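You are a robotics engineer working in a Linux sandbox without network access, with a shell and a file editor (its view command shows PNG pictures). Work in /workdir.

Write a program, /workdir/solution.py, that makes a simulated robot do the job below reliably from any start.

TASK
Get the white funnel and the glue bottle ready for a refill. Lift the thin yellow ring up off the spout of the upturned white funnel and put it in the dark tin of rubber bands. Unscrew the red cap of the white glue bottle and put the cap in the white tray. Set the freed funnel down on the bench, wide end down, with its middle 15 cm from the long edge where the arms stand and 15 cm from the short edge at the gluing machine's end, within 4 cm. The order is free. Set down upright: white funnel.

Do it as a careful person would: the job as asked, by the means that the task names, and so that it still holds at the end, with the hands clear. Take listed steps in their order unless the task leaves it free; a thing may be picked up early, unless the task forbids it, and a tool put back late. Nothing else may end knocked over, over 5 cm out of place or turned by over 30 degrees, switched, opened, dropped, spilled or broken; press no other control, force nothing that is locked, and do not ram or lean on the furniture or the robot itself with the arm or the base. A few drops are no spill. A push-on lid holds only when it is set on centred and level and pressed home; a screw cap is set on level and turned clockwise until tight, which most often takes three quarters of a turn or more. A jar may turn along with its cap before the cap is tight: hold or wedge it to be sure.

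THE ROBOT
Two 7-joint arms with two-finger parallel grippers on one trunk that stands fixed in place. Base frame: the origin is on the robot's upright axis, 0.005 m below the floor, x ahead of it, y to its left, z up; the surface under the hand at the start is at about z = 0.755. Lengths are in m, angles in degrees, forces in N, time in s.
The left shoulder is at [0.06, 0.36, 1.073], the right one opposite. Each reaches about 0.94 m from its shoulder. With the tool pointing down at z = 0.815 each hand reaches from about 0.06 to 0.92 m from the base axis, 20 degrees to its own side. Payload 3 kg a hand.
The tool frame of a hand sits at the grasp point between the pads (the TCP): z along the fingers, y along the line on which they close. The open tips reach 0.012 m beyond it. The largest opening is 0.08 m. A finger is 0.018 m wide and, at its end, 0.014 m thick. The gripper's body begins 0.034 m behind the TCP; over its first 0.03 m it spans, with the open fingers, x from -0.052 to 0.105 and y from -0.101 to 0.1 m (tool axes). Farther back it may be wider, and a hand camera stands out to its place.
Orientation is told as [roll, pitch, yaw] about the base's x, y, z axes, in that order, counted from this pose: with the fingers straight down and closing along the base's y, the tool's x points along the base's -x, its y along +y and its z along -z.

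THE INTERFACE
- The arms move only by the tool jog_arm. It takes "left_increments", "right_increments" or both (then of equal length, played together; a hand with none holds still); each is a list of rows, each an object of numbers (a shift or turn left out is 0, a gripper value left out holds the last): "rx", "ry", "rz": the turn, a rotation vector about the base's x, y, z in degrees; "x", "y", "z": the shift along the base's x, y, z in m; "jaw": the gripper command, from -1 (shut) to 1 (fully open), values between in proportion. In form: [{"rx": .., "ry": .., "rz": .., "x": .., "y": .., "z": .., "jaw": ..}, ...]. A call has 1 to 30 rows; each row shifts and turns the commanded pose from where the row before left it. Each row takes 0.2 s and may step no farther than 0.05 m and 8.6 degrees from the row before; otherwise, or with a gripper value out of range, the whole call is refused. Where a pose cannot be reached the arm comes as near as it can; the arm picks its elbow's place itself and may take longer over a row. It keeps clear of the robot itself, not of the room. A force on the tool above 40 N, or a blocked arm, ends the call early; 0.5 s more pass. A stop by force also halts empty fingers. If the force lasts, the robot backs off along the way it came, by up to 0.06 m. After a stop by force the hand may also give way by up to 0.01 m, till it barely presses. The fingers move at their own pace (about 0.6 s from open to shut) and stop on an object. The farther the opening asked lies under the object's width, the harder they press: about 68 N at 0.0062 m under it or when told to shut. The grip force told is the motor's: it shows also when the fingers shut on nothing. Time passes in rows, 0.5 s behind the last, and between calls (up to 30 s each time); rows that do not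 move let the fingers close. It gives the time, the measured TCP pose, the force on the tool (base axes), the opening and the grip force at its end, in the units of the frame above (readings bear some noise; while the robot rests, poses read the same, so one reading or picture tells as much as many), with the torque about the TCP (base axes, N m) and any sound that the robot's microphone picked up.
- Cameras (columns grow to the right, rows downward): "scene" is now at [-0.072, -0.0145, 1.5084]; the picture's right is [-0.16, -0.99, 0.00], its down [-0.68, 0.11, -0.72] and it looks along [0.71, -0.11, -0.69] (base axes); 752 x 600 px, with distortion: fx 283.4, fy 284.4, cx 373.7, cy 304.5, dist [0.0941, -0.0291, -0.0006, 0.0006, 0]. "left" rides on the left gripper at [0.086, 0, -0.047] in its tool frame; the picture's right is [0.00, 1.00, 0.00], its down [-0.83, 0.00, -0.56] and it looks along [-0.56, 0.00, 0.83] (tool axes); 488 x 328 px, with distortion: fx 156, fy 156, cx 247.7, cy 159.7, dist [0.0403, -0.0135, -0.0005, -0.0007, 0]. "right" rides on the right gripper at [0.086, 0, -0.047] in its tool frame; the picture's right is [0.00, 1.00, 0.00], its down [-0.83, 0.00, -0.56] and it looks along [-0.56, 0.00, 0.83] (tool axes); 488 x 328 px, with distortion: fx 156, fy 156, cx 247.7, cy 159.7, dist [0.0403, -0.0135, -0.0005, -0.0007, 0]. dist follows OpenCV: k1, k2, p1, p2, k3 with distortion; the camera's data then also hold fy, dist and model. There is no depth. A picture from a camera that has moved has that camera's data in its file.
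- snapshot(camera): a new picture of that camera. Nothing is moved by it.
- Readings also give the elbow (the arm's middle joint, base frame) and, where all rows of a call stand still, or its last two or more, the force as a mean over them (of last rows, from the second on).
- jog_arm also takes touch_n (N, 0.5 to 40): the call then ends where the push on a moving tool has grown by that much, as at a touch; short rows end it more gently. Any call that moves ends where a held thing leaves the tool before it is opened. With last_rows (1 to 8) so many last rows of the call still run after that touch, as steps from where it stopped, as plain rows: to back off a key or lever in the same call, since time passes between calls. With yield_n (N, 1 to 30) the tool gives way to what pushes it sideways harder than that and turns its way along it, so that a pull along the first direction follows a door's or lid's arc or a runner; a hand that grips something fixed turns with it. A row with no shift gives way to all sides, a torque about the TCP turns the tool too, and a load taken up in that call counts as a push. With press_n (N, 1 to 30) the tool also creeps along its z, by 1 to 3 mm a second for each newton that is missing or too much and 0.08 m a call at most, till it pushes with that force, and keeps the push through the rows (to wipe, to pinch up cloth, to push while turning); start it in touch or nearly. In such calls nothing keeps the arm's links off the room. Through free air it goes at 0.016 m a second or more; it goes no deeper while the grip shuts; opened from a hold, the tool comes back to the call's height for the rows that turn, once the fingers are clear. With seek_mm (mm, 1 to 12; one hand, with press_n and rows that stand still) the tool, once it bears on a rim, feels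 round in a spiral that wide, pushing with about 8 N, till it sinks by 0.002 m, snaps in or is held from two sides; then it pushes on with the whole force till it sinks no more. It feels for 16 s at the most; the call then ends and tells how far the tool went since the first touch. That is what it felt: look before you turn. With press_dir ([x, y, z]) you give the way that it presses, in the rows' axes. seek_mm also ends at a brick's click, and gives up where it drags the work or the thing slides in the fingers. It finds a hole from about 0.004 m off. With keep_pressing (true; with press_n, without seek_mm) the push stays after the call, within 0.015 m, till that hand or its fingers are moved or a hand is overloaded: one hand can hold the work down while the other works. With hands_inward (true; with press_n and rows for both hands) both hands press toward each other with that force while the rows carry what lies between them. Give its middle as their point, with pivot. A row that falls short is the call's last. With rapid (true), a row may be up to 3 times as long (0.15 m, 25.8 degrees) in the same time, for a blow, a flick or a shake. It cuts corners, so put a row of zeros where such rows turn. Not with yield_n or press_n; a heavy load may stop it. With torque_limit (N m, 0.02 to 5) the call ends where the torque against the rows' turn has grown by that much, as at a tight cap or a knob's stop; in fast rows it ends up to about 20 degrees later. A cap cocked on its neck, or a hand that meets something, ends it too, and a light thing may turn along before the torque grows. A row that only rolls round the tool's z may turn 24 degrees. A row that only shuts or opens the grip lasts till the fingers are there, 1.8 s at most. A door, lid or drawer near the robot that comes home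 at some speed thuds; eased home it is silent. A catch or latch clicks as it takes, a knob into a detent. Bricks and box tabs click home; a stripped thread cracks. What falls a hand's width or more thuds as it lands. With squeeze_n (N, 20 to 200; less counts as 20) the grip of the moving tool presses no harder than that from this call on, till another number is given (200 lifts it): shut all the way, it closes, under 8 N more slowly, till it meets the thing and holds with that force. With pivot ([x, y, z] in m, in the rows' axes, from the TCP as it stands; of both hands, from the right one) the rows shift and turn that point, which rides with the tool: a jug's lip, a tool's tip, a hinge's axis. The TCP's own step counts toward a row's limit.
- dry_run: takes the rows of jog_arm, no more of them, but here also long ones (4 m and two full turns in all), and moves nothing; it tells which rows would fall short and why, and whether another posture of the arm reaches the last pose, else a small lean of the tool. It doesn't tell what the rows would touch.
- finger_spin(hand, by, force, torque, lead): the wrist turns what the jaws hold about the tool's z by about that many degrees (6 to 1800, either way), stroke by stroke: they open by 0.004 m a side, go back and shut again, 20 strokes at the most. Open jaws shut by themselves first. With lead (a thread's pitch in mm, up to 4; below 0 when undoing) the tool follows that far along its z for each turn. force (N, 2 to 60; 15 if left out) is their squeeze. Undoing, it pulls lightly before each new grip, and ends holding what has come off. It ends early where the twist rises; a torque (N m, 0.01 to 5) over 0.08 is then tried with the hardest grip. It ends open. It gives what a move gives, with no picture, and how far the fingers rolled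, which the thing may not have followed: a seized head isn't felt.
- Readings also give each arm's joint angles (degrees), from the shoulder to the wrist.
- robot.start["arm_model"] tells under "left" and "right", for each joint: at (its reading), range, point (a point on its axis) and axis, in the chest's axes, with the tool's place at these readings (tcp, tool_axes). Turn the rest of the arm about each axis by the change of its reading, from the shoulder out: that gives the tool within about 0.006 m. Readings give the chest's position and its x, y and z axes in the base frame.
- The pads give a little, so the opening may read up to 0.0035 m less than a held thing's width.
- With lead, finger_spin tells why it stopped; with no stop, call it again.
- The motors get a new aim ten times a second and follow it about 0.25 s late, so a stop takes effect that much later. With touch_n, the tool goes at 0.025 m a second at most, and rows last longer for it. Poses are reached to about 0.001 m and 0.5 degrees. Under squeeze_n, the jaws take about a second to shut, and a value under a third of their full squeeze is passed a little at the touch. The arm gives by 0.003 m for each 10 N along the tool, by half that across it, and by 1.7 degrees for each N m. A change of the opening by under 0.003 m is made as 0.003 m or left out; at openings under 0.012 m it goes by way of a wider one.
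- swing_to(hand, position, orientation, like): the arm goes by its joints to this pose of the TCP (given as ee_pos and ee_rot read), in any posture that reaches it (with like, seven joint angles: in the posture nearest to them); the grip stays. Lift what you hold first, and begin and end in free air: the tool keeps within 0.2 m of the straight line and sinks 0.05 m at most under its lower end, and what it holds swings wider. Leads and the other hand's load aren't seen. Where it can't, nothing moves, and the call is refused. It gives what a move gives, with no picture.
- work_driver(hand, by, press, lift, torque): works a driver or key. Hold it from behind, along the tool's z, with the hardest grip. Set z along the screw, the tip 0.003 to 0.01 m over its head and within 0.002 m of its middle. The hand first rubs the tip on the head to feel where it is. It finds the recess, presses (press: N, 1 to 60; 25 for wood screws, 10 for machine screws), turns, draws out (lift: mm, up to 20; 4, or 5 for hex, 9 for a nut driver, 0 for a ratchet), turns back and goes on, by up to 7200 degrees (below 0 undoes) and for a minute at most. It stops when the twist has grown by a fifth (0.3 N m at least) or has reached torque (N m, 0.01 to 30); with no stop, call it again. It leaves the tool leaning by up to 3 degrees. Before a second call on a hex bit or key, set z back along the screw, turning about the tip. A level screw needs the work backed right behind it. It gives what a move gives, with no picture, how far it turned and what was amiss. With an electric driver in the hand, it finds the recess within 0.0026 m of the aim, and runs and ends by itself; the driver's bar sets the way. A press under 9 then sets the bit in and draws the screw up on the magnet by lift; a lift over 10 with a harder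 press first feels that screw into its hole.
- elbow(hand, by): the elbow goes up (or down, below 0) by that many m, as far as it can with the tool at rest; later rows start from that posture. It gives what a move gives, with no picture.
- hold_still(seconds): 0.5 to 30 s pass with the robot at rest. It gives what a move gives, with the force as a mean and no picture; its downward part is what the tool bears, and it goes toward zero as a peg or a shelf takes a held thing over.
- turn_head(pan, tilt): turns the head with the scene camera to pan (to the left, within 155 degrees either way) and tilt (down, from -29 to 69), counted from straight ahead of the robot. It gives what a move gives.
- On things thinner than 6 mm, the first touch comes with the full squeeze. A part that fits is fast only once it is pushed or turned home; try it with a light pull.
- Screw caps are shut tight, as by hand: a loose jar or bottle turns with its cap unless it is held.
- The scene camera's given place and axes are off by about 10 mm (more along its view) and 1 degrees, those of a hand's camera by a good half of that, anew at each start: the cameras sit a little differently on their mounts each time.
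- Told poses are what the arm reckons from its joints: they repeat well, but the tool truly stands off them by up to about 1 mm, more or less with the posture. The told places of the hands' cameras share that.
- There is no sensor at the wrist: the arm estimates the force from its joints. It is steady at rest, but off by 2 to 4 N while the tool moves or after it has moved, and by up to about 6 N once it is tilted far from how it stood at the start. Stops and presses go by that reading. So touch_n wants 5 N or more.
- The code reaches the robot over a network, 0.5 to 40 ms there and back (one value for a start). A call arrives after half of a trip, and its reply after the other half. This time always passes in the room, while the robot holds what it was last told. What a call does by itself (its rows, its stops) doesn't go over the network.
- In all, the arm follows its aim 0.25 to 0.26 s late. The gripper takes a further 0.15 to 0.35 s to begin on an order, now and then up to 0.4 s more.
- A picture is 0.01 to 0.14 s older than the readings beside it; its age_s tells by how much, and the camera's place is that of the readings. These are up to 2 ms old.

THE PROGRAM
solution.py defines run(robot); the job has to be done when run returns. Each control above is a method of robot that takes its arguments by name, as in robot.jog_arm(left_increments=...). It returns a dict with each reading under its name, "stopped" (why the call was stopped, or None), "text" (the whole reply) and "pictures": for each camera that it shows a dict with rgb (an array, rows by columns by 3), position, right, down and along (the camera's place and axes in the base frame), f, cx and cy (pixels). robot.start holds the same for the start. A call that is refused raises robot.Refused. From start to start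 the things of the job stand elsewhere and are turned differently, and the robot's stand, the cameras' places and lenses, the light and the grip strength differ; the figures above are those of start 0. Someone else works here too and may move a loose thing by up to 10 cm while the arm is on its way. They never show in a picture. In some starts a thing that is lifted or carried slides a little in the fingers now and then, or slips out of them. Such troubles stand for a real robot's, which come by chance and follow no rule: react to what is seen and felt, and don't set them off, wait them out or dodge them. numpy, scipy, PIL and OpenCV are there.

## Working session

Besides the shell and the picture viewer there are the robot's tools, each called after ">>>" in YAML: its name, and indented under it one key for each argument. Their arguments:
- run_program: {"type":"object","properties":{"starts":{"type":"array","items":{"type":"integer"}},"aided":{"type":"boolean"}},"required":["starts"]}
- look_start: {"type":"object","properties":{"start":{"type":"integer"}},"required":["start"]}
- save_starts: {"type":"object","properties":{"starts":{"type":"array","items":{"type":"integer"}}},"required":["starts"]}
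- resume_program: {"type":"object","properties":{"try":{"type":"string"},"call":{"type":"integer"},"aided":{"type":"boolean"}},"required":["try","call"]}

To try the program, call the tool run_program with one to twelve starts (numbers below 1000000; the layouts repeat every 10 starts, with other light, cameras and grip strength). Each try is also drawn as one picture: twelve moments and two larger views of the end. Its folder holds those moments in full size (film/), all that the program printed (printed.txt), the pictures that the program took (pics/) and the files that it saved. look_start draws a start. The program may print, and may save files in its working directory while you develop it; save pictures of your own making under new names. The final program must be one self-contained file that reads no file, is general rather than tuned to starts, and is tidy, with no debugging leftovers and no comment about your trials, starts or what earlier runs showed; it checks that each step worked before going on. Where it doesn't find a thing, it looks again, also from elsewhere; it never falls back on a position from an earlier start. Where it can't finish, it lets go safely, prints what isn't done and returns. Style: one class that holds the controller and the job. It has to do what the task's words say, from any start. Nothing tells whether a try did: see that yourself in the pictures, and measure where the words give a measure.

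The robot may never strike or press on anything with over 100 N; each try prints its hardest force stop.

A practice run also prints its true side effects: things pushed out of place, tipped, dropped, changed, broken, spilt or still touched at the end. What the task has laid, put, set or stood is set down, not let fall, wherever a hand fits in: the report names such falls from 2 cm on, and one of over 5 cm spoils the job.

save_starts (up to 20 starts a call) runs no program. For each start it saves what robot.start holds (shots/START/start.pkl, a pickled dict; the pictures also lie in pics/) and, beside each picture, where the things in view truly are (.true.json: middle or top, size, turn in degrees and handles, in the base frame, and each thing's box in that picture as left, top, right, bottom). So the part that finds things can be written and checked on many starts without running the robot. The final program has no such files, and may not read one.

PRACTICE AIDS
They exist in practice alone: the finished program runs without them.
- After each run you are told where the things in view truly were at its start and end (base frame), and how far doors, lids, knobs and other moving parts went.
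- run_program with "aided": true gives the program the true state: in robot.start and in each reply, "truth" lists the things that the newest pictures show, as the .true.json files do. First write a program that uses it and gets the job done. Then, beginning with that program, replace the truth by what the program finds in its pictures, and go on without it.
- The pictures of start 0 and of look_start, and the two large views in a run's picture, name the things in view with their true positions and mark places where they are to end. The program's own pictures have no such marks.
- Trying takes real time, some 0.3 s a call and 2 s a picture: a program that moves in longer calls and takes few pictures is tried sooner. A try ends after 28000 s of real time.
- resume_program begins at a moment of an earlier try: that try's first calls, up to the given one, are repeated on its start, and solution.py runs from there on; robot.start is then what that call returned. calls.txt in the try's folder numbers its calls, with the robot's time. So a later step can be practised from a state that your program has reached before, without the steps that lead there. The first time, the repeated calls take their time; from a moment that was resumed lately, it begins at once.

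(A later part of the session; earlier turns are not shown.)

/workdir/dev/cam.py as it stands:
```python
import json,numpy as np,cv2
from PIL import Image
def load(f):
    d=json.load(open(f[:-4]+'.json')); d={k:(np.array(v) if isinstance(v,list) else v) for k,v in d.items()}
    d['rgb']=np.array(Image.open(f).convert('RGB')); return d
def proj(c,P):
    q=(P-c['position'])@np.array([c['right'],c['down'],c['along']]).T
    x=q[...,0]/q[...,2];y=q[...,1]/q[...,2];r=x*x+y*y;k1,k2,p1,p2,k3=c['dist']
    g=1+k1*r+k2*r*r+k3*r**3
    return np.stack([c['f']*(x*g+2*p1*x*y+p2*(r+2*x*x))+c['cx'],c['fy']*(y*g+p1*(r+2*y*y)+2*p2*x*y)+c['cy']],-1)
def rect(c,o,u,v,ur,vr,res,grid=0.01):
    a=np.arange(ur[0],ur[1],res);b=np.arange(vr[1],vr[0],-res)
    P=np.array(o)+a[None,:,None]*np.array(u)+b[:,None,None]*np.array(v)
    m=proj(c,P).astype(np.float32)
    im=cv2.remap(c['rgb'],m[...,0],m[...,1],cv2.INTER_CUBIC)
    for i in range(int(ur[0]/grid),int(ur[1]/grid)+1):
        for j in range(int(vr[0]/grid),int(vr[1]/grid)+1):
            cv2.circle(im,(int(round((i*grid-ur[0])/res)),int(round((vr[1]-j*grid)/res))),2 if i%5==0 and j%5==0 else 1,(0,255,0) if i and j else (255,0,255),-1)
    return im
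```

View /workdir/dev/m.png

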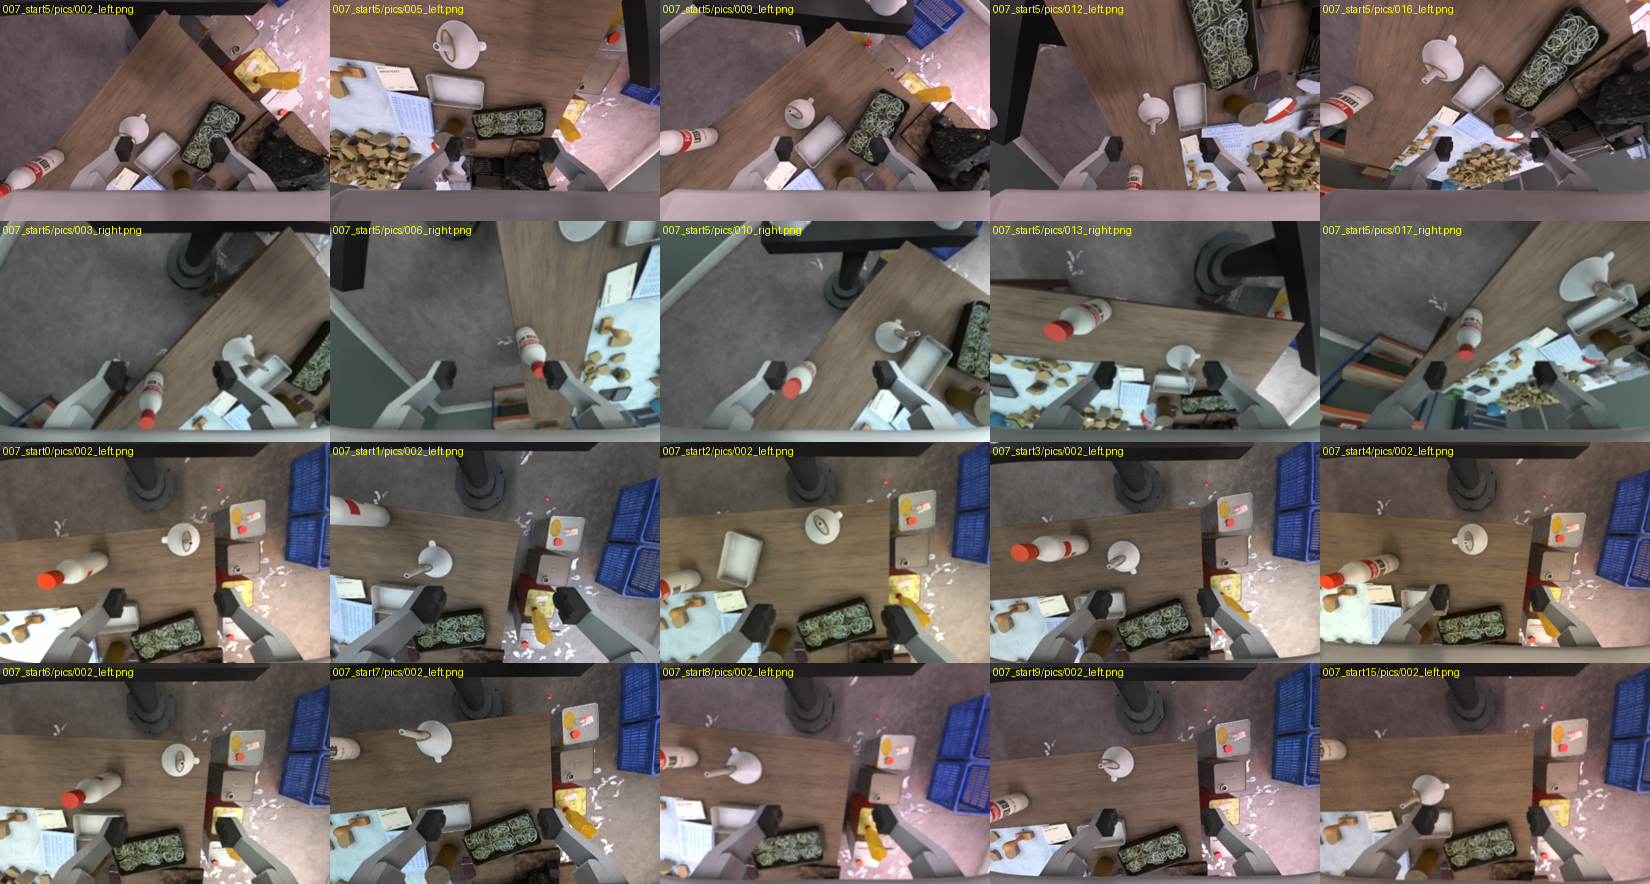

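```bash
cd /workdir/dev; cat > p0_head.py <<'E'
"""Get the funnel and the glue bottle ready for a refill.

The hand cameras calibrate themselves on the bench and find its corner and the things on it.
The ring goes from the funnel into the tin, the funnel to its place by the corner, and the cap,
unscrewed by one hand while the other holds the bottle, into the tray.
Lengths are in m and angles in degrees; heights of things are counted from the bench top.
"""
import itertools
import warnings
from types import SimpleNamespace

import cv2
import numpy as np
from scipy.optimize import least_squares
from scipy.spatial.transform import Rotation

HANDS = ("left", "right")
SIDE = {"left": 1, "right": -1}
OTHER = {"left": "right", "right": "left"}
UP = np.array([0.0, 0.0, 1.0])
FINGERS_DOWN = np.diag([-1.0, 1.0, -1.0])

ROUGH_BENCH_Z = 0.755
GOAL_FROM_EDGES = 0.15

# Round things as stacks of (height, radius), the containers as (length, width, height).
CONE = ((0.001, 0.0575), (0.003, 0.0575), (0.073, 0.009))
SPOUT = ((0.073, 0.0085), (0.125, 0.007))
BODY = ((0.004, 0.0315), (0.115, 0.0315), (0.145, 0.015))
CAP = ((0.155, 0.0175), (0.170, 0.0175))
COLLAR = ((0.149, 0.017), (0.151, 0.017))
BOXES = {"tray": (0.170, 0.100, 0.030), "tin": (0.267, 0.130, 0.038)}
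RING_HALF_AXES = (0.031, 0.012)
RING_HEIGHT = 0.0735
E
cat > p1_vision.py <<'E'


class RefillJob:
    """The controller of the two arms and their cameras, and the job that they do."""

    # ------------------------------------------------------------------ geometry

    @staticmethod
    def way(heading):
        """The level unit vector of a heading."""
        return np.array([np.cos(np.radians(heading)), np.sin(np.radians(heading)), 0.0])

    @staticmethod
    def heading(vector):
        return float(np.degrees(np.arctan2(vector[1], vector[0])))

    def over(self, place, height):
        """The point at a height over a place on the bench."""
        return np.array([place[0], place[1], self.bench_z + height])

    # ------------------------------------------------------------------ cameras

    def make_view(self, hand, picture):
        """A picture of a hand's camera, with all that is needed to measure in it."""
        lens = np.array([[picture["f"], 0, picture["cx"]],
                         [0, picture.get("fy", picture["f"]), picture["cy"]], [0, 0, 1]])
        view = SimpleNamespace(
            hand=hand, rgb=np.asarray(picture["rgb"], np.uint8), lens=lens,
            dist=np.array(picture.get("dist", np.zeros(5)), float),
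            told_at=np.array(picture["position"], float),
            told_axes=np.array([picture[axis] for axis in ("right", "down", "along")], float),
            tool=self.pose(hand), gap=self.gap(hand), shades=None)
        self.mount_view(view)
        return view

    def mount_view(self, view):
        """Correct the camera's place by its mount, and mask what the hand itself hides."""
        mount = self.mounts.get(view.hand, np.zeros(6))
        view.at = view.told_at + mount[:3] @ view.told_axes
        view.axes = Rotation.from_rotvec(mount[3:]).as_matrix().T @ view.told_axes
        rows, columns = view.rgb.shape[:2]
        pixels = np.dstack(np.meshgrid(np.arange(1.5, columns, 4), np.arange(1.5, rows, 4)))
        tcp, turn = view.tool
        rays = self.rays(view, pixels) @ view.axes @ turn + 1e-9
        eye, half = (view.at - tcp) @ turn, view.gap / 2
        parts = [((-0.01, 0, -0.06), (0.03, 0.105, 0.025))]
        for side in (-1, 1):
            parts += [((0, side * (half + 0.006), 0), (0.009, 0.006, 0.012)),
                      ((0, side * (half + 0.009), -0.016), (0.01, 0.009, 0.005)),
                      ((0, side * (half + 0.012), -0.03), (0.011, 0.012, 0.01))]
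        margin = 0.002 if view.hand in self.mounts else 0.008
        free = np.ones(pixels.shape[:2], bool)
        for middle, size in parts:
            ends = [(np.add(middle, sign * np.add(size, margin)) - eye) / rays for sign in (-1, 1)]
            free &= np.minimum(*ends).max(-1) > np.maximum(*ends).min(-1)
        view.free = cv2.resize(free.astype(np.float32), (columns, rows))

    @staticmethod
    def rays(view, pixels):
        """Unit rays through pixels, in the camera's axes."""
        flat = cv2.undistortPointsIter(np.reshape(pixels, (-1, 1, 2)).astype(float), view.lens,
                                       view.dist, None, None, (cv2.TERM_CRITERIA_COUNT, 12, 0))
        rays = np.c_[flat[:, 0], np.ones(len(flat))].reshape(np.shape(pixels)[:-1] + (3,))
        return rays / np.linalg.norm(rays, axis=-1, keepdims=True)

    @staticmethod
    def project(view, points):
        """Pixels of points; those outside the lens's field land far off the picture."""
        seen = (np.asarray(points) - view.at) @ view.axes.T
        depth = np.maximum(seen[..., 2], 1e-4)
        x, y = seen[..., 0] / depth, seen[..., 1] / depth
        r2 = x * x + y * y
        k1, k2, p1, p2, k3 = view.dist
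        gain = 1 + r2 * (k1 + r2 * (k2 + r2 * k3))
        bent = np.stack([x * gain + 2 * p1 * x * y + p2 * (r2 + 2 * x * x),
                         y * gain + p1 * (r2 + 2 * y * y) + 2 * p2 * x * y], -1)
        pixels = bent * view.lens.diagonal()[:2] + view.lens[:2, 2]
        return np.where((r2 < 2.8)[..., None], pixels, -999).astype(np.float32)

    @staticmethod
    def sample(image, pixels):
        """An image's values at pixels (rows by columns by 2), zero outside it."""
        return cv2.remap(image, np.asarray(pixels, np.float32), None, cv2.INTER_LINEAR)

    @staticmethod
    def grid(middle, half, cell):
        """A level square of points round a point: x grows with the column, y with the row."""
        steps = np.arange(-round(half / cell), round(half / cell) + 1) * cell
        x, y = np.meshgrid(steps, steps)
        return np.dstack([x, y, np.zeros_like(x)]) + middle

    def landmarks(self, view):
        """Rays to distinct spots, and their descriptors, taken from the view laid flat."""
        plane = self.grid(self.over(view.at + 0.2 * view.axes[2], 0), 0.45, 0.0018)
        pixels = self.project(view, plane)
        grey = np.log(view.rgb.astype(np.float32).mean(-1) + 15)
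        grey = np.clip(128 + 170 * (grey - cv2.GaussianBlur(grey, (0, 0), 12)), 0, 255)
        usable = cv2.erode((self.sample(view.free, pixels) > 0.99).astype(np.uint8), np.ones((11, 11)))
        spots, looks = cv2.SIFT_create(900, contrastThreshold=0.02).detectAndCompute(
            self.sample(grey, pixels).astype(np.uint8), usable)
        cells = np.array([spot.pt + (0.25,) for spot in spots]).reshape(-1, 3) - 0.25
        rays = (plane[0, 0] + 0.0018 * cells - view.at) @ view.axes.T
        return rays / np.linalg.norm(rays, axis=1, keepdims=True), looks

    def calibrate(self, views):
        """Find how the cameras sit on their mounts: rays to the same spot have to meet."""
        marks = [self.landmarks(view) for view in views]
        matches = []
        for (i, (rays_i, looks_i)), (j, (rays_j, looks_j)) in itertools.combinations(enumerate(marks), 2):
            if min(len(rays_i), len(rays_j)) > 2:
                matches += [((i, j), (rays_i[best.queryIdx], rays_j[best.trainIdx]))
                            for best, second in cv2.BFMatcher().knnMatch(looks_i, looks_j, k=2)
                            if best.distance < 0.7 * second.distance]
        if len(matches) < 100:
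            return False
        owner, rays = (np.array(column) for column in zip(*matches))
        camera = np.array([HANDS.index(view.hand) for view in views])
        told_at = np.array([view.told_at for view in views])
        told_axes = np.array([view.told_axes for view in views])
        usual = np.array([0.006] * 3 + [0.012] * 3)

        def meet(scaled):
            mounts = (scaled.reshape(2, 6) * usual)[camera]
            eyes = (told_at + np.einsum("vi,vij->vj", mounts[:, :3], told_axes))[owner]
            axes = Rotation.from_rotvec(-mounts[:, 3:]).as_matrix() @ told_axes
            a, b = np.einsum("mki,mkij->kmj", rays, axes[owner])
            base, normal = eyes[:, 1] - eyes[:, 0], np.cross(a, b)
            sine = np.linalg.norm(normal, axis=1) + 1e-9
            far_a, far_b = ((np.cross(base, ray) * normal).sum(1) / sine ** 2 for ray in (b, a))
            height = eyes[:, 0, 2] + far_a * a[:, 2]
            sound = (sine > 0.08) & (height > -0.2) & (height < self.bench_z + 0.2)
            return (base * normal).sum(1) / sine, np.hypot(far_a, far_b), sound

        scaled = np.zeros(12)
        for gate in (0.06, 0.015, 0.007):
            miss, distance, sound = meet(scaled)
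            keep = sound & (np.abs(miss) < gate * distance)

            def errors(trial):
                ratio = meet(trial)[0][keep] / distance[keep] / (gate / 3)
                return np.r_[np.sign(ratio) * np.sqrt(np.log1p(ratio ** 2)), trial]

            scaled = least_squares(errors, scaled, max_nfev=20).x
        self.dbg = (len(keep), keep.sum(), np.bincount(camera[owner[keep]].sum(1)), np.std(meet(scaled)[0][keep] / distance[keep]))  # DEV
        if np.bincount(camera[owner[keep]].ravel(), minlength=2).min() < 80:
            return False
        self.mounts = dict(zip(HANDS, scaled.reshape(2, 6) * usual))
        for view in views:
            self.mount_view(view)
        return True
E
cat > off.py <<'E'
import sys,glob,pickle,time,os
from cam import load,Image
D=os.path.dirname(os.path.abspath(__file__))
exec(compile(''.join(open(f).read() for f in sorted(glob.glob(D+'/p[0-2]_*.py'))),'parts','exec'))
class Off(RefillJob):
    def __init__(s): s.mounts={}; s.bench_z=ROUGH_BENCH_Z; s.wood={}; s.corner=None; s.places={}
    def pose(s,h): return np.array(s.st[h+'_ee_pos']),Rotation.from_euler('xyz',s.st[h+'_ee_rot'],degrees=True).as_matrix()@FINGERS_DOWN
    def gap(s,h): return s.st[h+'_finger_gap']
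def survey(d):
    T,sts=pickle.load(open(d+'/truth.pkl','rb')); j=Off(); V=[]
    for f,st in zip([f for f in sorted(glob.glob(d+'/pics/*.png')) if '/000_' not in f],sts):
        j.st=st; V.append(j.make_view(f[:-4].split('_')[-1],load(f)))
    return j,V,T
def calibrated(d):
    j,V,T=survey(d)
    if os.path.exists(d+'/mounts.pkl'):
        j.mounts=pickle.load(open(d+'/mounts.pkl','rb'))
        for v in V: j.mount_view(v)
    else:
        j.calibrate(V)
    return j,V,T
E
cat > t1.py <<'E'
from off import *
np.set_printoptions(precision=1,suppress=True,linewidth=200)
M={}
for d in sorted(glob.glob('../runs/007*')):
    j,V,T=survey(d); t=time.time(); ok=j.calibrate(V); M[d]=j.mounts
    # cap error per view
    c=np.array(T['red bottle cap']['centre']); A=np.zeros((3,3));b=np.zeros(3)
    print(d[-7:],ok,'%.1fs'%(time.time()-t),j.dbg[:3],'%.4f'%j.dbg[3],*[np.r_[m[:3]*1e3,np.degrees(m[3:])] for m in j.mounts.values()])
pickle.dump(M,open('mounts.pkl','wb'))
E
python3 t1.py
```

```text
_start0 True 1.1s (937, np.int64(435), array([ 98, 141, 196])) 0.0021 [-0.9  0.1  0.  -0.2  0.1  0.2] [ -0.5   5.  -10.8  -0.2   0.5  -0.4]
_start1 True 1.1s (844, np.int64(327), array([117,  79, 131])) 0.0021 [-1.6  8.9 18.4 -0.2  0.3 -0.5] [-4.5  5.9 -2.3 -0.1 -0.1  0.2]
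start15 True 1.1s (810, np.int64(389), array([101, 100, 188])) 0.0024 [ 6.4  2.   1.2 -0.5 -0.4 -0.4] [-1.9  2.9 -4.5  0.2 -0.2  0. ]
_start2 True 1.1s (940, np.int64(470), array([104, 109, 257])) 0.0020 [ 0.3 -4.9 18.   0.4 -0.2 -0.5] [ 1.7  0.8 -3.7 -0.6  0.   0.3]
_start3 True 1.3s (853, np.int64(434), array([124, 108, 202])) 0.0022 [ 4.4 -0.5 -2.3  0.4  0.3  0.9] [-2.5 -3.4  1.7 -0.1  0.1 -0.2]
start35 True 1.0s (847, np.int64(326), array([157,  68, 101])) 0.0023 [ 1.8  1.6 15.2 -0.3 -0.4 -0.4] [  1.   -1.5 -11.4  -0.2  -0.4  -0.3]
_start4 True 1.2s (987, np.int64(489), array([134, 141, 214])) 0.0021 [-0.2 -1.7 -8.8 -0.7 -0.1 -0.7] [-3.  -5.3  9.6 -0.7 -0.  -0.7]
_start5 True 1.0s (815, np.int64(391), array([249,  79,  63])) 0.0022 [ -2.2   3.2 -11.9  -0.7   0.   -0.5] [-2.   5.6 -0.4 -0.6 -0.1 -0. ]
_start6 True 1.0s (855, np.int64(447), array([109,  93, 245])) 0.0021 [-2.1 -7.3  0.9  0.2 -0.3  0.1] [ 3.8 -5.3  2.5  0.6  0.2  0.6]
_start7 True 1.1s (822, np.int64(420), array([137, 100, 183])) 0.0023 [ 5.4  1.5  5.3 -0.1  0.6  0.6] [ 0.5  1.3 -3.6 -0.2 -0.1 -0.1]
_start8 True 1.1s (855, np.int64(421), array([122,  99, 200])) 0.0025 [0.9 5.4 3.8 0.1 0.3 0.1] [  0.1  -7.6 -12.8  -0.3  -0.6  -0.3]
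_start9 True 1.0s (937, np.int64(477), array([141, 149, 187])) 0.0023 [ 0.1 -1.8 -4.9  0.1 -0.   0.2] [ 1.   0.1  5.1 -0.6 -0.3 -0.8]
```

```bash
cd /workdir/dev; cat > t2.py <<'E'
from off import *
M=pickle.load(open('mounts.pkl','rb')); ims=[]
for s,k in((1,0),(35,5),(2,4),(8,1)):
    d=f'../runs/007_start{s}'; j,V,T=survey(d); j.mounts=M[d]; v=V[k]; j.mount_view(v); z=T['white funnel']['foot_top_z'][0]
    S=1.6; im=cv2.resize(v.rgb,None,fx=S,fy=S,interpolation=cv2.INTER_CUBIC)
    cs,_=cv2.findContours((cv2.resize(v.free,None,fx=S,fy=S)<.5).astype(np.uint8),cv2.RETR_LIST,cv2.CHAIN_APPROX_NONE); cv2.drawContours(im,cs,-1,(0,255,255),1)
    a=np.linspace(0,6.28,30)
    for n,parts in(('yellow pull ring',CONE[1:2]+SPOUT[1:]),('glue bottle',BODY[:1]+CAP)):
        for h,r in parts:
            P=np.c_[r*np.cos(a),r*np.sin(a),0*a]+np.r_[T[n]['centre'][:2],z+h]
            for p in j.project(v,P): cv2.circle(im,tuple(np.round((p+.5)*S-.5).astype(int).tolist()),1,(0,255,0),-1)
    ims.append(im)
Image.fromarray(np.vstack([np.hstack(ims[:2]),np.hstack(ims[2:])])).save('m.png')
E
python3 t2.py
```

```text
(no output)
```

View /workdir/dev/m.png

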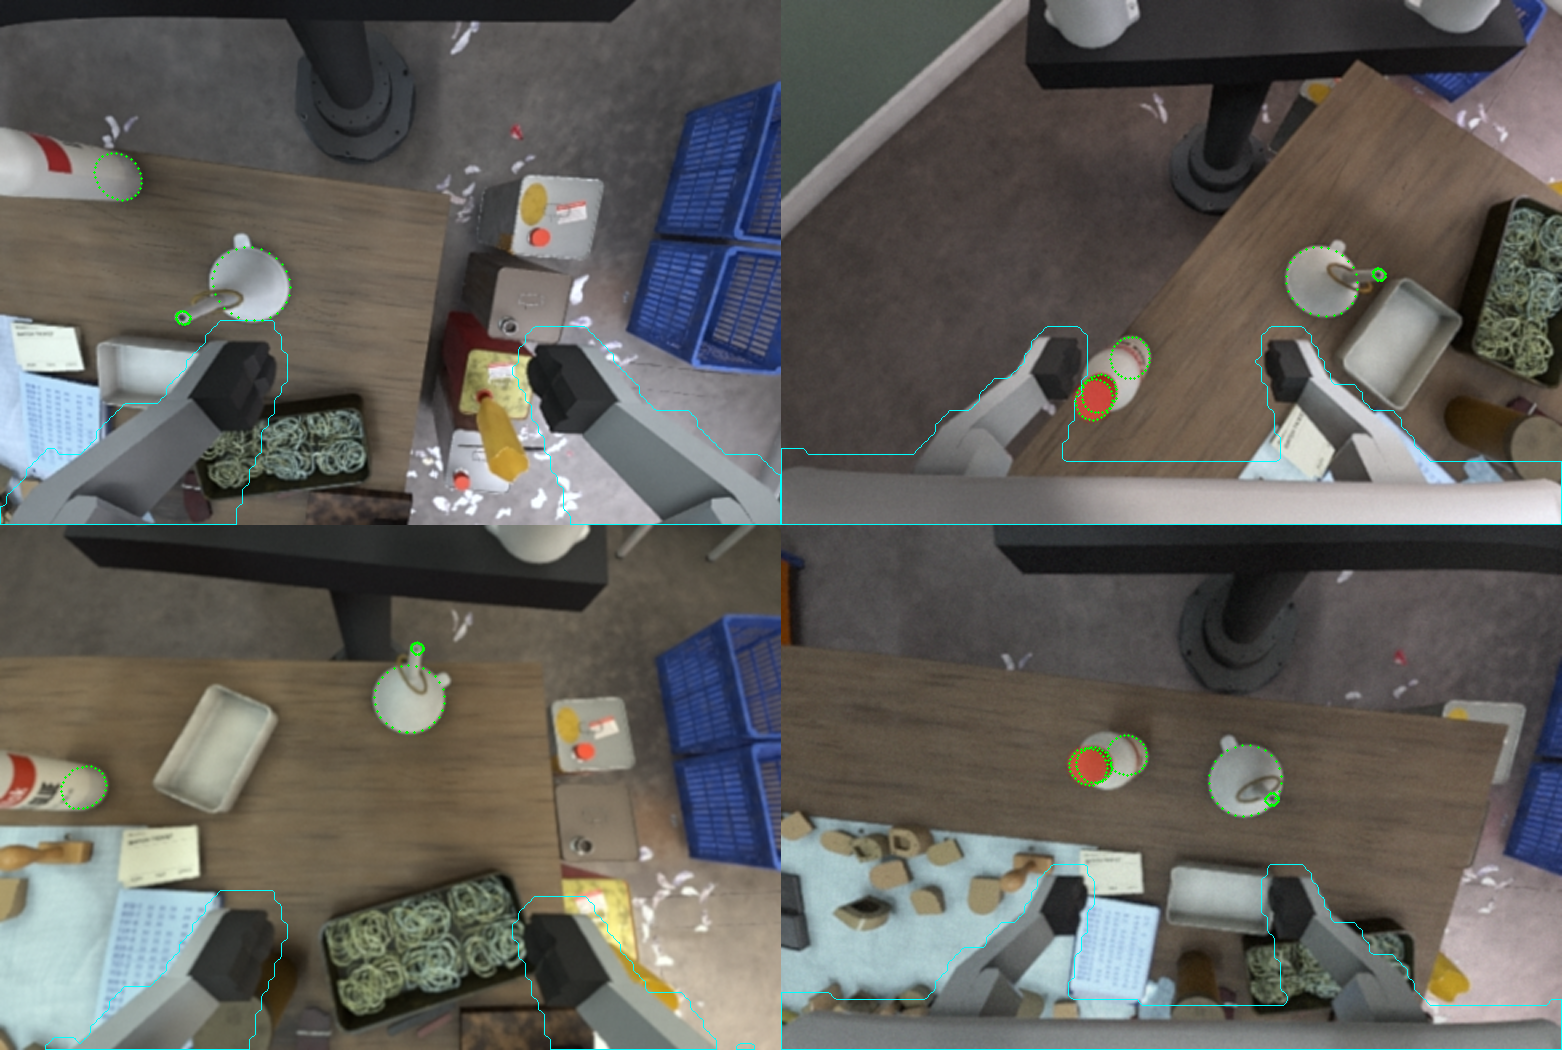

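```bash
cd /workdir/dev; cat >> off.py <<'E'
def bench_truth(T):
    B=T['bench back strip']; a=np.radians(B['yaw']); u=np.array([np.cos(a),np.sin(a),0]); n=np.array([u[1],-u[0],0])
    return np.array(B['top'])+.7*u-.135*n,u,n
E
cat > t3.py <<'E'
from off import *
np.set_printoptions(precision=2,suppress=True,linewidth=200)
M=pickle.load(open('mounts.pkl','rb')); S={}
rng=np.random.default_rng(0)
for d in M:
    pickle.dump(M[d],open(d+'/mounts.pkl','wb'))
    j,V,T=calibrated(d); C,u,n=bench_truth(T); z=C[2]
    U=lambda a,b:rng.uniform(a,b,(300,1)); a=U(0,6.28); cir=np.c_[np.cos(a),np.sin(a),0*a]
    F=np.r_[T['yellow pull ring']['centre'][:2],z]; G=np.r_[T['glue bottle']['centre'][:2],z]
    def loc(nm,x,y,h):
        o=T[nm]; return np.r_[o['centre'][:2],z+h]+x*j.way(o['yaw'])+y*j.way(o['yaw']+90)
    P={'wood':C-U(0,.9)*u+U(0,.25)*n,'floor':C-U(0,.9)*u-U(0.01,.08)*n,'floorL':C+U(0.01,.08)*u+U(0,.5)*n,'funnel':F+U(.03,.054)*cir,'bottle':G+U(0,.028)*cir+[0,0,.11],'cap':G+U(0,.012)*cir+[0,0,.165],
       'tray':loc('white work tray',U(-.08,.08),U(-.045,.045),.03),'tin':loc('rubber band tin',U(-.115,.115),U(-.05,.05),.035),'tinrim':loc('rubber band tin',U(-.12,.12),np.sign(U(-1,1))*.061,.038),
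       'ring':loc('yellow pull ring',cir[:,:1]*.012,cir[:,1:2]*.031,.0735)}
    for v in V:
        l=np.log(v.rgb.astype(np.float32)+4); f=np.dstack([l.mean(-1),l[...,0]-l[...,2],l[...,1]-(l[...,0]+l[...,2])/2])
        ref=None
        for k,p in P.items():
            px=j.project(v,p[None]); ok=j.sample(v.free,px)[0]>.99; x=j.sample(f,px)[0][ok]
            if k=='wood':
                if len(x)<50: break
                ref=np.median(x,0); S.setdefault('ref',[]).append(np.tile(ref,3))
            if len(x)>100: S.setdefault(k,[]).append(np.percentile(x-ref,[15,50,85],axis=0).ravel())
for k,x in S.items():
    x=np.array(x); print('%7s'%k,*['| %s lo%5.2f med[%5.2f %5.2f %5.2f] hi%5.2f'%(n,np.median(x[:,i]),*np.percentile(x[:,3+i],[2,50,98]),np.median(x[:,6+i])) for i,n in enumerate('BWG')])
E
python3 t3.py
```

```text
    ref | B lo 4.57 med[ 4.38  4.57  4.78] hi 4.57 | W lo 0.34 med[ 0.19  0.34  0.49] hi 0.34 | G lo 0.01 med[-0.07  0.01  0.06] hi 0.01
   wood | B lo-0.12 med[-0.00  0.00  0.00] hi 0.11 | W lo-0.06 med[-0.00  0.00  0.00] hi 0.03 | G lo-0.01 med[-0.00  0.00  0.00] hi 0.01
  floor | B lo-0.40 med[-0.47 -0.18  0.05] hi-0.06 | W lo-0.28 med[-0.29 -0.22 -0.16] hi-0.18 | G lo-0.05 med[-0.07 -0.03 -0.01] hi-0.02
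 floorL | B lo-0.52 med[-0.46  0.23  0.65] hi 0.59 | W lo-0.28 med[-1.18 -0.16  0.14] hi 0.23 | G lo-0.08 med[-0.17 -0.03  0.00] hi 0.00
 funnel | B lo 0.43 med[ 0.36  0.60  0.83] hi 0.73 | W lo-0.35 med[-0.38 -0.31 -0.25] hi-0.27 | G lo-0.01 med[-0.03 -0.01  0.02] hi 0.00
 bottle | B lo 0.28 med[-0.01  0.56  0.91] hi 0.71 | W lo-0.28 med[-0.34 -0.25  0.90] hi-0.20 | G lo-0.02 med[-0.35 -0.00  0.02] hi 0.01
    cap | B lo 0.05 med[-0.13  0.08  0.41] hi 0.10 | W lo 0.88 med[ 0.54  0.92  1.38] hi 0.95 | G lo-0.36 med[-0.45 -0.36 -0.14] hi-0.34
    tin | B lo-0.41 med[-0.15  0.02  0.16] hi 0.25 | W lo-0.33 med[-0.31 -0.23 -0.15] hi-0.13 | G lo 0.08 med[ 0.08  0.11  0.14] hi 0.14
 tinrim | B lo-0.71 med[-0.81 -0.44 -0.06] hi-0.00 | W lo-0.28 med[-0.29 -0.16 -0.09] hi-0.06 | G lo 0.04 med[ 0.03  0.08  0.11] hi 0.11
   ring | B lo-0.13 med[-0.31  0.02  0.26] hi 0.25 | W lo-0.14 med[-0.15  0.06  0.34] hi 0.23 | G lo 0.01 med[ 0.00  0.05  0.12] hi 0.09
   tray | B lo 0.16 med[ 0.41  0.58  0.71] hi 0.74 | W lo-0.34 med[-0.38 -0.33 -0.28] hi-0.25 | G lo 0.00 med[-0.02  0.01  0.03] hi 0.02
```

```bash
cd /workdir/dev; cat >> p0_head.py <<'E'

# How things look from above: shade, height of the outline, its half length, half width and
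# corner radius, and the least score of a true match.
LOOKS = {
    "funnel": ("white", 0.003, 0.0575, 0.0575, 0.0575, 0.58),
    "tray": ("white", 0.026, 0.085, 0.05, 0.012, 0.5),
    "tin": ("green", 0.03, 0.1335, 0.065, 0.015, 0.5),
    "bottle": ("red", 0.165, 0.019, 0.019, 0.019, 0.5),
    "cap": ("red", 0.012, 0.019, 0.019, 0.019, 0.35),
    "ring": ("yellow", 0.004, *RING_HALF_AXES, None, 0.1),
}
E
cat > p2_find.py <<'E'

    # ------------------------------------------------------------------ finding things

    @staticmethod
    def tones(view):
        """Brightness, warmth and greenness of each pixel, on a log scale."""
        red, green, blue = cv2.split(np.log(cv2.GaussianBlur(view.rgb.astype(np.float32), (0, 0), 0.7) + 4))
        return np.dstack([(red + green + blue) / 3, red - blue, green - (red + blue) / 2])

    def tones_at(self, view, tones, points):
        pixels = self.project(view, np.reshape(points, (1, -1, 3)))
        return self.sample(tones, pixels)[self.sample(view.free, pixels) > 0.99]

    @staticmethod
    def settle_tone(samples, tone):
        """The middle of the cluster of samples whose hue is near that of a tone."""
        for _ in range(4):
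            near = samples[np.hypot(samples[:, 1] - tone[1], 2 * (samples[:, 2] - tone[2])) < 0.09]
            if len(near) > 30:
                tone = np.median(near, axis=0)
        return tone

    def learn_wood(self, views):
        """Each camera's colour of the bench top: the warmest large patch in front of the robot."""
        patch = self.grid(self.over((0.58, -0.05), 0), 0.2, 0.008)
        for hand in HANDS:
            samples = np.vstack([self.tones_at(v, self.tones(v), patch) for v in views if v.hand == hand])
            warm = samples[samples[:, 1] > np.percentile(samples[:, 1], 65)]
            self.wood[hand] = self.settle_tone(samples, np.median(warm, axis=0))

    def shade(self, view, name):
        """How well each pixel fits a colour, judged against the wood in the same picture."""
        if view.shades is None:
            tones = self.tones(view)
            patch = self.grid(self.over(view.at + 0.1 * view.axes[2], 0), 0.3, 0.008)
            if self.corner is not None:
                patch = patch[self.on_bench(patch)]
            wood = self.wood[view.hand]
            if patch.size:
                wood = self.settle_tone(self.tones_at(view, tones, patch), wood)
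            bright, warm, green = cv2.split((tones - wood).astype(np.float32))
            red, blue = np.exp(bright + warm / 2 - green / 3), np.exp(bright - warm / 2 - green / 3)
            view.shades = {
                "wood": np.exp(-(warm / 0.13) ** 2 - (green / 0.05) ** 2 - (bright / 0.6) ** 2),
                "white": np.clip((bright + 0.05) / 0.3, 0, 1) * np.clip((-warm - 0.05) / 0.15, 0, 1),
                "green": np.clip((cv2.GaussianBlur(green, (0, 0), 1.2) - 0.02) / 0.05, 0, 1) * (warm < 0.15),
                "red": np.clip((warm / 2 - green - 0.2) / 0.25, 0, 1) * np.clip(-green / 0.12, 0, 1),
                "yellow": np.clip(warm / 2 + green + 0.3, 0, 1),
                "white edge": blue,
                "red edge": red - np.exp(bright + 2 * green / 3),
            }
        return view.shades[name]

    def top_view(self, views, shade, points):
        """A shade at points, as a mean over views that favours steep ones, and where it is known."""
        total, weights = np.zeros((2,) + points.shape[:2], np.float32)
        for view in views:
            pixels, sight = self.project(view, points), view.at - points
            weight = (self.sample(view.free, pixels) > 0.99) * (sight[..., 2] ** 2 / (sight ** 2).sum(-1)) ** 2
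            total += weight * self.sample(self.shade(view, shade), pixels)
            weights += weight
        return total / np.maximum(weights, 1e-6), (weights > 0.01).astype(np.float32)

    def find_corner(self, views):
        """Find the bench's near left corner: wood inside both of its edges and none outside."""
        cell, band, along, across = 0.004, 7, 150, 100
        points = self.grid(self.over((0.5, 0.0), 0), 0.9, cell)
        wood, known = self.top_view(views, "wood", points)
        layers, size = np.dstack([wood, known]), len(wood)
        best = (0.3, None, None)
        for yaw in range(-70, 71):
            warp = cv2.getRotationMatrix2D((size // 2, size // 2), -yaw, 1)
            wood, known = cv2.split(cv2.warpAffine(layers, warp, (size, size), flags=cv2.WARP_INVERSE_MAP | 1))
            steps = []
            for axis, box, run, anchor in ((1, (band, 1), (1, along), (0, along - 1)),
                                           (0, (1, band), (across, 1), (0, 0))):
                mean, sure = (cv2.blur(layer, box, anchor=(0, 0)) for layer in (wood, known))
                step = (mean - np.roll(mean, band, axis)) * (sure + np.roll(sure, band, axis) > 1.99)
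                steps.append(cv2.blur(step, run, anchor=anchor))
            score = np.sqrt(np.maximum(steps[0], 0) * np.maximum(-steps[1], 0))
            _, top, _, (column, row) = cv2.minMaxLoc(score)
            if top > best[0]:
                best = (top, points[0, 0, :2] + cell * warp @ (column - 0.5, row - 0.5, 1), yaw)
        self.dbg = best  # DEV
        if best[1] is None:
            return False
        self.corner = best[1]
        self.bench_axes = np.array([self.way(best[2] - 90)[:2], self.way(best[2])[:2]])
        for view in views:
            view.shades = None
        return True

    def from_edges(self, points):
        """Distances of points from the bench's short edge and from its long edge."""
        return (np.asarray(points)[..., :2] - self.corner) @ self.bench_axes.T

    def on_bench(self, points, margin=0.0):
        return self.from_edges(points).min(-1) > margin

    def match(self, views, name, middle, half, height=None):
        """The best match of a thing's outline from above within a square, or None."""
        shade, usual_height, long, wide, radius, least = LOOKS[name]
        cell = 0.001 if name == "ring" else 0.003
        band = 0.007 if name == "ring" else 0.018
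        reach = np.hypot(long, wide) + band
        points = self.grid(self.over(middle, usual_height if height is None else height), half + reach, cell)
        value, known = self.top_view(views, shade, points)
        allowed = self.on_bench(points) & (np.abs(points[..., :2] - middle[:2]).max(-1) <= half)
        offsets = self.grid(np.zeros(3), reach, cell)
        best = SimpleNamespace(score=-1.0)
        for yaw in [0] if long == wide else range(0, 180, 3):
            x, y = np.abs(offsets @ self.way(yaw)), np.abs(offsets @ self.way(yaw + 90))
            if radius is None:
                scale = np.hypot(x / long, y / wide) + 1e-6
                slope = np.maximum(np.hypot(x / long ** 2, y / wide ** 2) / scale, 1 / long)
                outward = np.abs(scale - 1) / slope - 0.003
            else:
                outward = np.hypot(np.maximum(x - long + radius, 0), np.maximum(y - wide + radius, 0)) - radius
            score = -1.0
            for zone, fit in ((outward < -cell, value), ((outward > cell) & (outward < band), 1 - value)):
                zone = zone.astype(np.float32) / zone.sum()
                score = score + cv2.filter2D(fit * known, -1, zone) / np.maximum(cv2.filter2D(known, -1, zone), 0.55)
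            _, top, _, (column, row) = cv2.minMaxLoc(np.where(allowed, score, -1))
            if top > best.score:
                best = SimpleNamespace(score=top, at=points[row, column, :2], yaw=float(yaw))
        self.dbg = best  # DEV
        return best if best.score >= least else None

    def outline(self, view, name, foot):
        """Points on a round thing's outline in a view, with their outward normals in pixels."""
        circle = np.array([self.way(angle) for angle in range(0, 360, 8)])
        stacks = {"funnel": (CONE, SPOUT), "bottle": (CAP, COLLAR)}[name]
        hulls = []
        for stack in stacks:
            points = np.vstack([foot + height * UP + radius * circle for height, radius in stack])
            seen = (points - view.at) @ view.axes.T
            flat = (seen[:, :2] / np.maximum(seen[:, 2:], 1e-3) * view.lens[0, 0]).astype(np.float32)
            order = cv2.convexHull(flat, returnPoints=False)[:, 0]
            hulls.append((points[order], flat[order]))
        found = []
        for index, (points, flat) in enumerate(hulls):
            sides = np.roll(flat, -1, axis=0) - flat
            lengths = np.linalg.norm(sides, axis=1)
            ends = np.r_[0, np.cumsum(lengths)]
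            for step in np.interp(np.linspace(0, ends[-1], 60, endpoint=False), ends, np.arange(len(ends))):
                k, part = int(step), step % 1
                normal = np.array([sides[k, 1], -sides[k, 0]]) / lengths[k]
                beyond = flat[k] + part * sides[k] + 3 * normal
                if cv2.pointPolygonTest(hulls[1 - index][1], tuple(map(float, beyond)), True) < -2:
                    found.append(np.r_[points[k] + part * (points[(k + 1) % len(points)] - points[k]), normal])
        found = np.reshape(found, (-1, 5))
        return found[:, :3], found[:, 3:]

    def fit(self, views, name, place, free_height=False):
        """Fit the funnel or the bottle's cap to the edges in views.

        Gives the middle of the thing's foot and the share of its outline that is borne out.
        """
        shade, least = {"funnel": ("white edge", 0.05), "bottle": ("red edge", 0.06)}[name]
        foot, axes = self.over(place, 0), np.eye(3)[:3 if free_height else 2]
        for reach in (14, 8, 4, 4):
            slopes, misses, count = [], [], 0
            for view in views:
                points, normals = self.outline(view, name, foot)
                if not len(points):
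                    continue
                pixels, steps = self.project(view, points), np.arange(-reach, reach + 0.1, 0.25)
                lines = pixels[:, None] + steps[:, None] * normals[:, None]
                profiles = cv2.GaussianBlur(self.sample(self.shade(view, shade), lines), (13, 1), 3)
                drop = -np.gradient(profiles, 0.25, axis=1)
                clear = self.sample(view.free, lines).min(1) > 0.99
                good = clear & (drop.max(1) > least)
                moved = [((self.project(view, points + 0.001 * axis) - pixels) * normals).sum(1) for axis in axes]
                slopes.append(np.transpose(moved)[good] / 0.001)
                misses.append(steps[drop.argmax(1)][good])
                count += clear.sum()
            if sum(map(len, misses)) < 15:
                return foot, 0.0
            slopes, misses, shift = np.vstack(slopes), np.concatenate(misses), np.zeros(len(axes))
            for scale in (reach, reach / 2, reach / 4, 0.7, 0.7):
                weight = 1 / np.hypot(1, (misses - slopes @ shift) / scale)
                shift = np.linalg.lstsq(slopes * weight[:, None], misses * weight, rcond=None)[0]
            foot = foot + shift @ axes
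        return foot, float(np.sum(np.abs(misses - slopes @ shift) < 1.6) / count)
E
cat > t4.py <<'E'
from off import *
np.set_printoptions(precision=1,suppress=True,linewidth=200)
N={'funnel':'yellow pull ring','bottle':'glue bottle','tray':'white work tray','tin':'rubber band tin'}
for d in sorted(glob.glob('../runs/007*')):
    j,V,T=calibrated(d); C,u,n=bench_truth(T); t=time.time()
    j.learn_wood(V); j.find_corner(V); o='%s c%.2f%s%+d'%(d[-3:],j.dbg[0],(j.corner-C[:2])*1e3,j.dbg[2]+90-T['bench back strip']['yaw'])
    for k,nm in N.items():
        m=j.match(V,k,np.array([.6,0]),.55); m=j.dbg; tr=np.r_[T[nm]['centre'][:2],C[2]]
        o+=' %s %.2f%s'%(k[:3],m.score,((m.at-tr[:2])*1e3).round().astype(int))
        if k in BOXES: o+='%+d'%((m.yaw-T[nm]['yaw']+90)%180-90)
        else:
            f,q=j.fit(V,k,m.at,True); o+='%s%.2f'%((f-tr)*1e3,q)
            if k=='funnel': j.bench_z=f[2]; r=j.match(V,'ring',f,.004,RING_HEIGHT); r=j.dbg; o+=' r%.2f%+d'%(r.score,(r.yaw-T[nm]['yaw'])%180-90)
    print(o,'%.1fs'%(time.time()-t))
E
python3 t4.py
```

```text
rt0 c0.61[2.3 0.7]+0 fun 0.77[0 1][0.4 0.4 4. ]0.91 r0.10+0 bot 0.92[ 0 -4][ 1.3 -1.5  0.9]1.00 tra 0.81[1 0]+1 tin 0.91[5 2]+1 6.4s
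rt1 c0.69[ 6.  -2.5]+0 fun 0.83[ 0 -2][-0.5 -1.3  2.6]0.91 r0.14-1 bot 0.96[ 2 -2][-0.2 -0.7  2. ]1.00 tra 0.87[0 1]+1 tin 0.88[3 1]+1 6.6s
t15 c0.77[ 7.1 -2.2]+0 fun 0.84[ 0 -1][-0.2 -1.4  1.1]0.92 r0.15+2 bot 0.94[-3 -1][-0.9 -0.4  1.3]1.00 tra 0.84[0 0]+0 tin 0.87[2 0]+0 6.7s
rt2 c0.65[ 7.1 -2.7]+0 fun 0.84[2 0][ 1.  -1.   1.5]0.88 r0.15+0 bot 0.98[-2  2][-0.1  0.8  1.7]1.00 tra 0.84[-1 -1]+0 tin 0.91[1 0]-2 6.6s
rt3 c0.69[7.5 1.9]+0 fun 0.78[2 1][0.6 0.5 3.5]0.90 r0.14-1 bot 0.94[ 1 -1][ 0.9 -0.3  1.7]1.00 tra 0.84[0 1]+1 tin 0.90[3 1]+1 6.4s
t35 c0.71[ 7.7 -0.8]+0 fun 0.81[-1  1][-0.6 -0.2  3.6]0.85 r0.14+2 bot 0.94[-3 -1][ 0.3 -0.2  1.7]1.00 tra 0.84[-1 -1]+0 tin 0.85[1 0]+0 6.5s
rt4 c0.71[ 7.4 -3.4]+0 fun 0.84[ 1 -1][1.  0.1 3.1]0.88 r0.16+0 bot 0.98[0 1][0.2 0.1 0.5]1.00 tra 0.86[0 1]+0 tin 0.86[ 1 -1]+0 6.5s
rt5 c0.72[7.4 7.3]-1 fun 0.83[-1  2][-0.9  1.   2.4]0.83 r0.12-1 bot 0.94[ 0 -1][1.8 0.7 1.6]1.00 tra 0.83[-4  2]+0 tin 0.87[1 0]+0 6.3s
rt6 c0.69[5.5 1.6]+0 fun 0.81[ 1 -1][-0.2 -0.9  4.1]0.90 r0.12+1 bot 0.89[1 0][-0.5  0.5  1.6]1.00 tra 0.84[-1  2]+2 tin 0.87[ 2 -1]-1 6.3s
rt7 c0.62[3.6 1.8]+0 fun 0.80[-1  1][-0.2  0.3  1.2]0.96 r0.20-1 bot 0.96[2 1][0.8 0.5 1.6]1.00 tra 0.83[-1 -1]+0 tin 0.88[3 0]+0 6.3s
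rt8 c0.75[ 9.8 -4.7]+0 fun 0.83[0 0][-0.   0.1  1.4]0.94 r0.12-1 bot 0.98[-1  0][-0.3 -0.1  0.8]1.00 tra 0.86[-1  1]+0 tin 0.85[ 4 -1]+0 6.3s
rt9 c0.62[ 9.  -5.5]+0 fun 0.78[3 0][0.1 0.5 1.7]0.94 r0.12-1 bot 0.95[-1  2][-1.5  1.1  1.7]1.00 tra 0.84[-1  0]+0 tin 0.89[2 1]+0 6.1s
```

```bash
cd /workdir/dev; cat >> off.py <<'E'
def extra(j,V,f,gap=0.08):
    h=f[:-4].split('_')[-1]; ref=[v for v in V if v.hand==h][0]; p=load(f)
    A=np.array([p[a] for a in('right','down','along')]); R=A.T@ref.told_axes@ref.tool[1]; t=p['position']+A.T@ref.told_axes@(ref.tool[0]-ref.told_at)
    j.st={h+'_ee_pos':t,h+'_ee_rot':Rotation.from_matrix(R@FINGERS_DOWN).as_euler('xyz',degrees=True),h+'_finger_gap':gap}
    return j.make_view(h,p)
warnings.simplefilter('ignore')
E
cat > t5.py <<'E'
from off import *
np.set_printoptions(precision=1,suppress=True,linewidth=200)
j,V,T=calibrated('../runs/007_start0'); j.learn_wood(V); j.find_corner(V); j.bench_z=.7547; ims=[]
for f,k in(('004_start0/pics/004_left','funnel'),('004_start0/pics/015_left','funnel'),('005_start0/pics/028_left','funnel'),('005_start0/pics/005_left','funnel'),('004_start0/pics/006_right','bottle'),('004_start0/pics/011_right','bottle'),('006_start0/pics/005_right','bottle'),('006_start0/pics/015_left','bottle')):
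    v=extra(j,V,f'../runs/{f}.png'); tr=j.over(T['yellow pull ring' if k=='funnel' else 'glue bottle']['centre'],0)
    f1,q1=j.fit([v],k,tr); f2,q2=j.fit([v],k,tr,True); print(f,(f1-tr)*1e3,'%.2f'%q1,(f2-tr)*1e3,'%.2f'%q2)
    P,_=j.outline(v,k,f1); px=j.project(v,P); c=(px.min(0)+px.max(0))/2; h=(px.max(0)-px.min(0)).max()*.6; S=190/h
    im=cv2.warpAffine(v.rgb,np.array([[S,0,190-S*c[0]],[0,S,190-S*c[1]]]),(380,380),flags=cv2.INTER_CUBIC)
    for p in px: cv2.circle(im,tuple(np.round((p-c)*S+190).astype(int).tolist()),1,(0,255,0),-1)
    ims.append(im)
Image.fromarray(np.vstack([np.hstack(ims[:4]),np.hstack(ims[4:])])).save('m.png')
E
python3 t5.py
```

```text
004_start0/pics/004_left [0.3 0.6 0. ] 0.64 [0.1 0.5 1.4] 0.71
004_start0/pics/015_left [5.  0.1 0. ] 0.85 [3.2 0.  1.9] 0.94
005_start0/pics/028_left [0.6 0.3 0. ] 0.50 [-0.2  0.2  4.6] 0.65
005_start0/pics/005_left [-0.1  0.9  0. ] 0.43 [-0.5  0.9  1.2] 0.47
004_start0/pics/006_right [ 1.5 -0.8  0. ] 1.00 [-0.5 -0.8  3. ] 1.00
004_start0/pics/011_right [-37.4   3.2   0. ] 0.47 [-4.3 -0.1  6.1] 0.79
006_start0/pics/005_right [ 0.  -2.9  0. ] 0.99 [ 0.  -3.  -0.1] 0.99
006_start0/pics/015_left [ 0.9 -3.5  0. ] 0.48 [0.6 0.5 3.6] 1.00
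```

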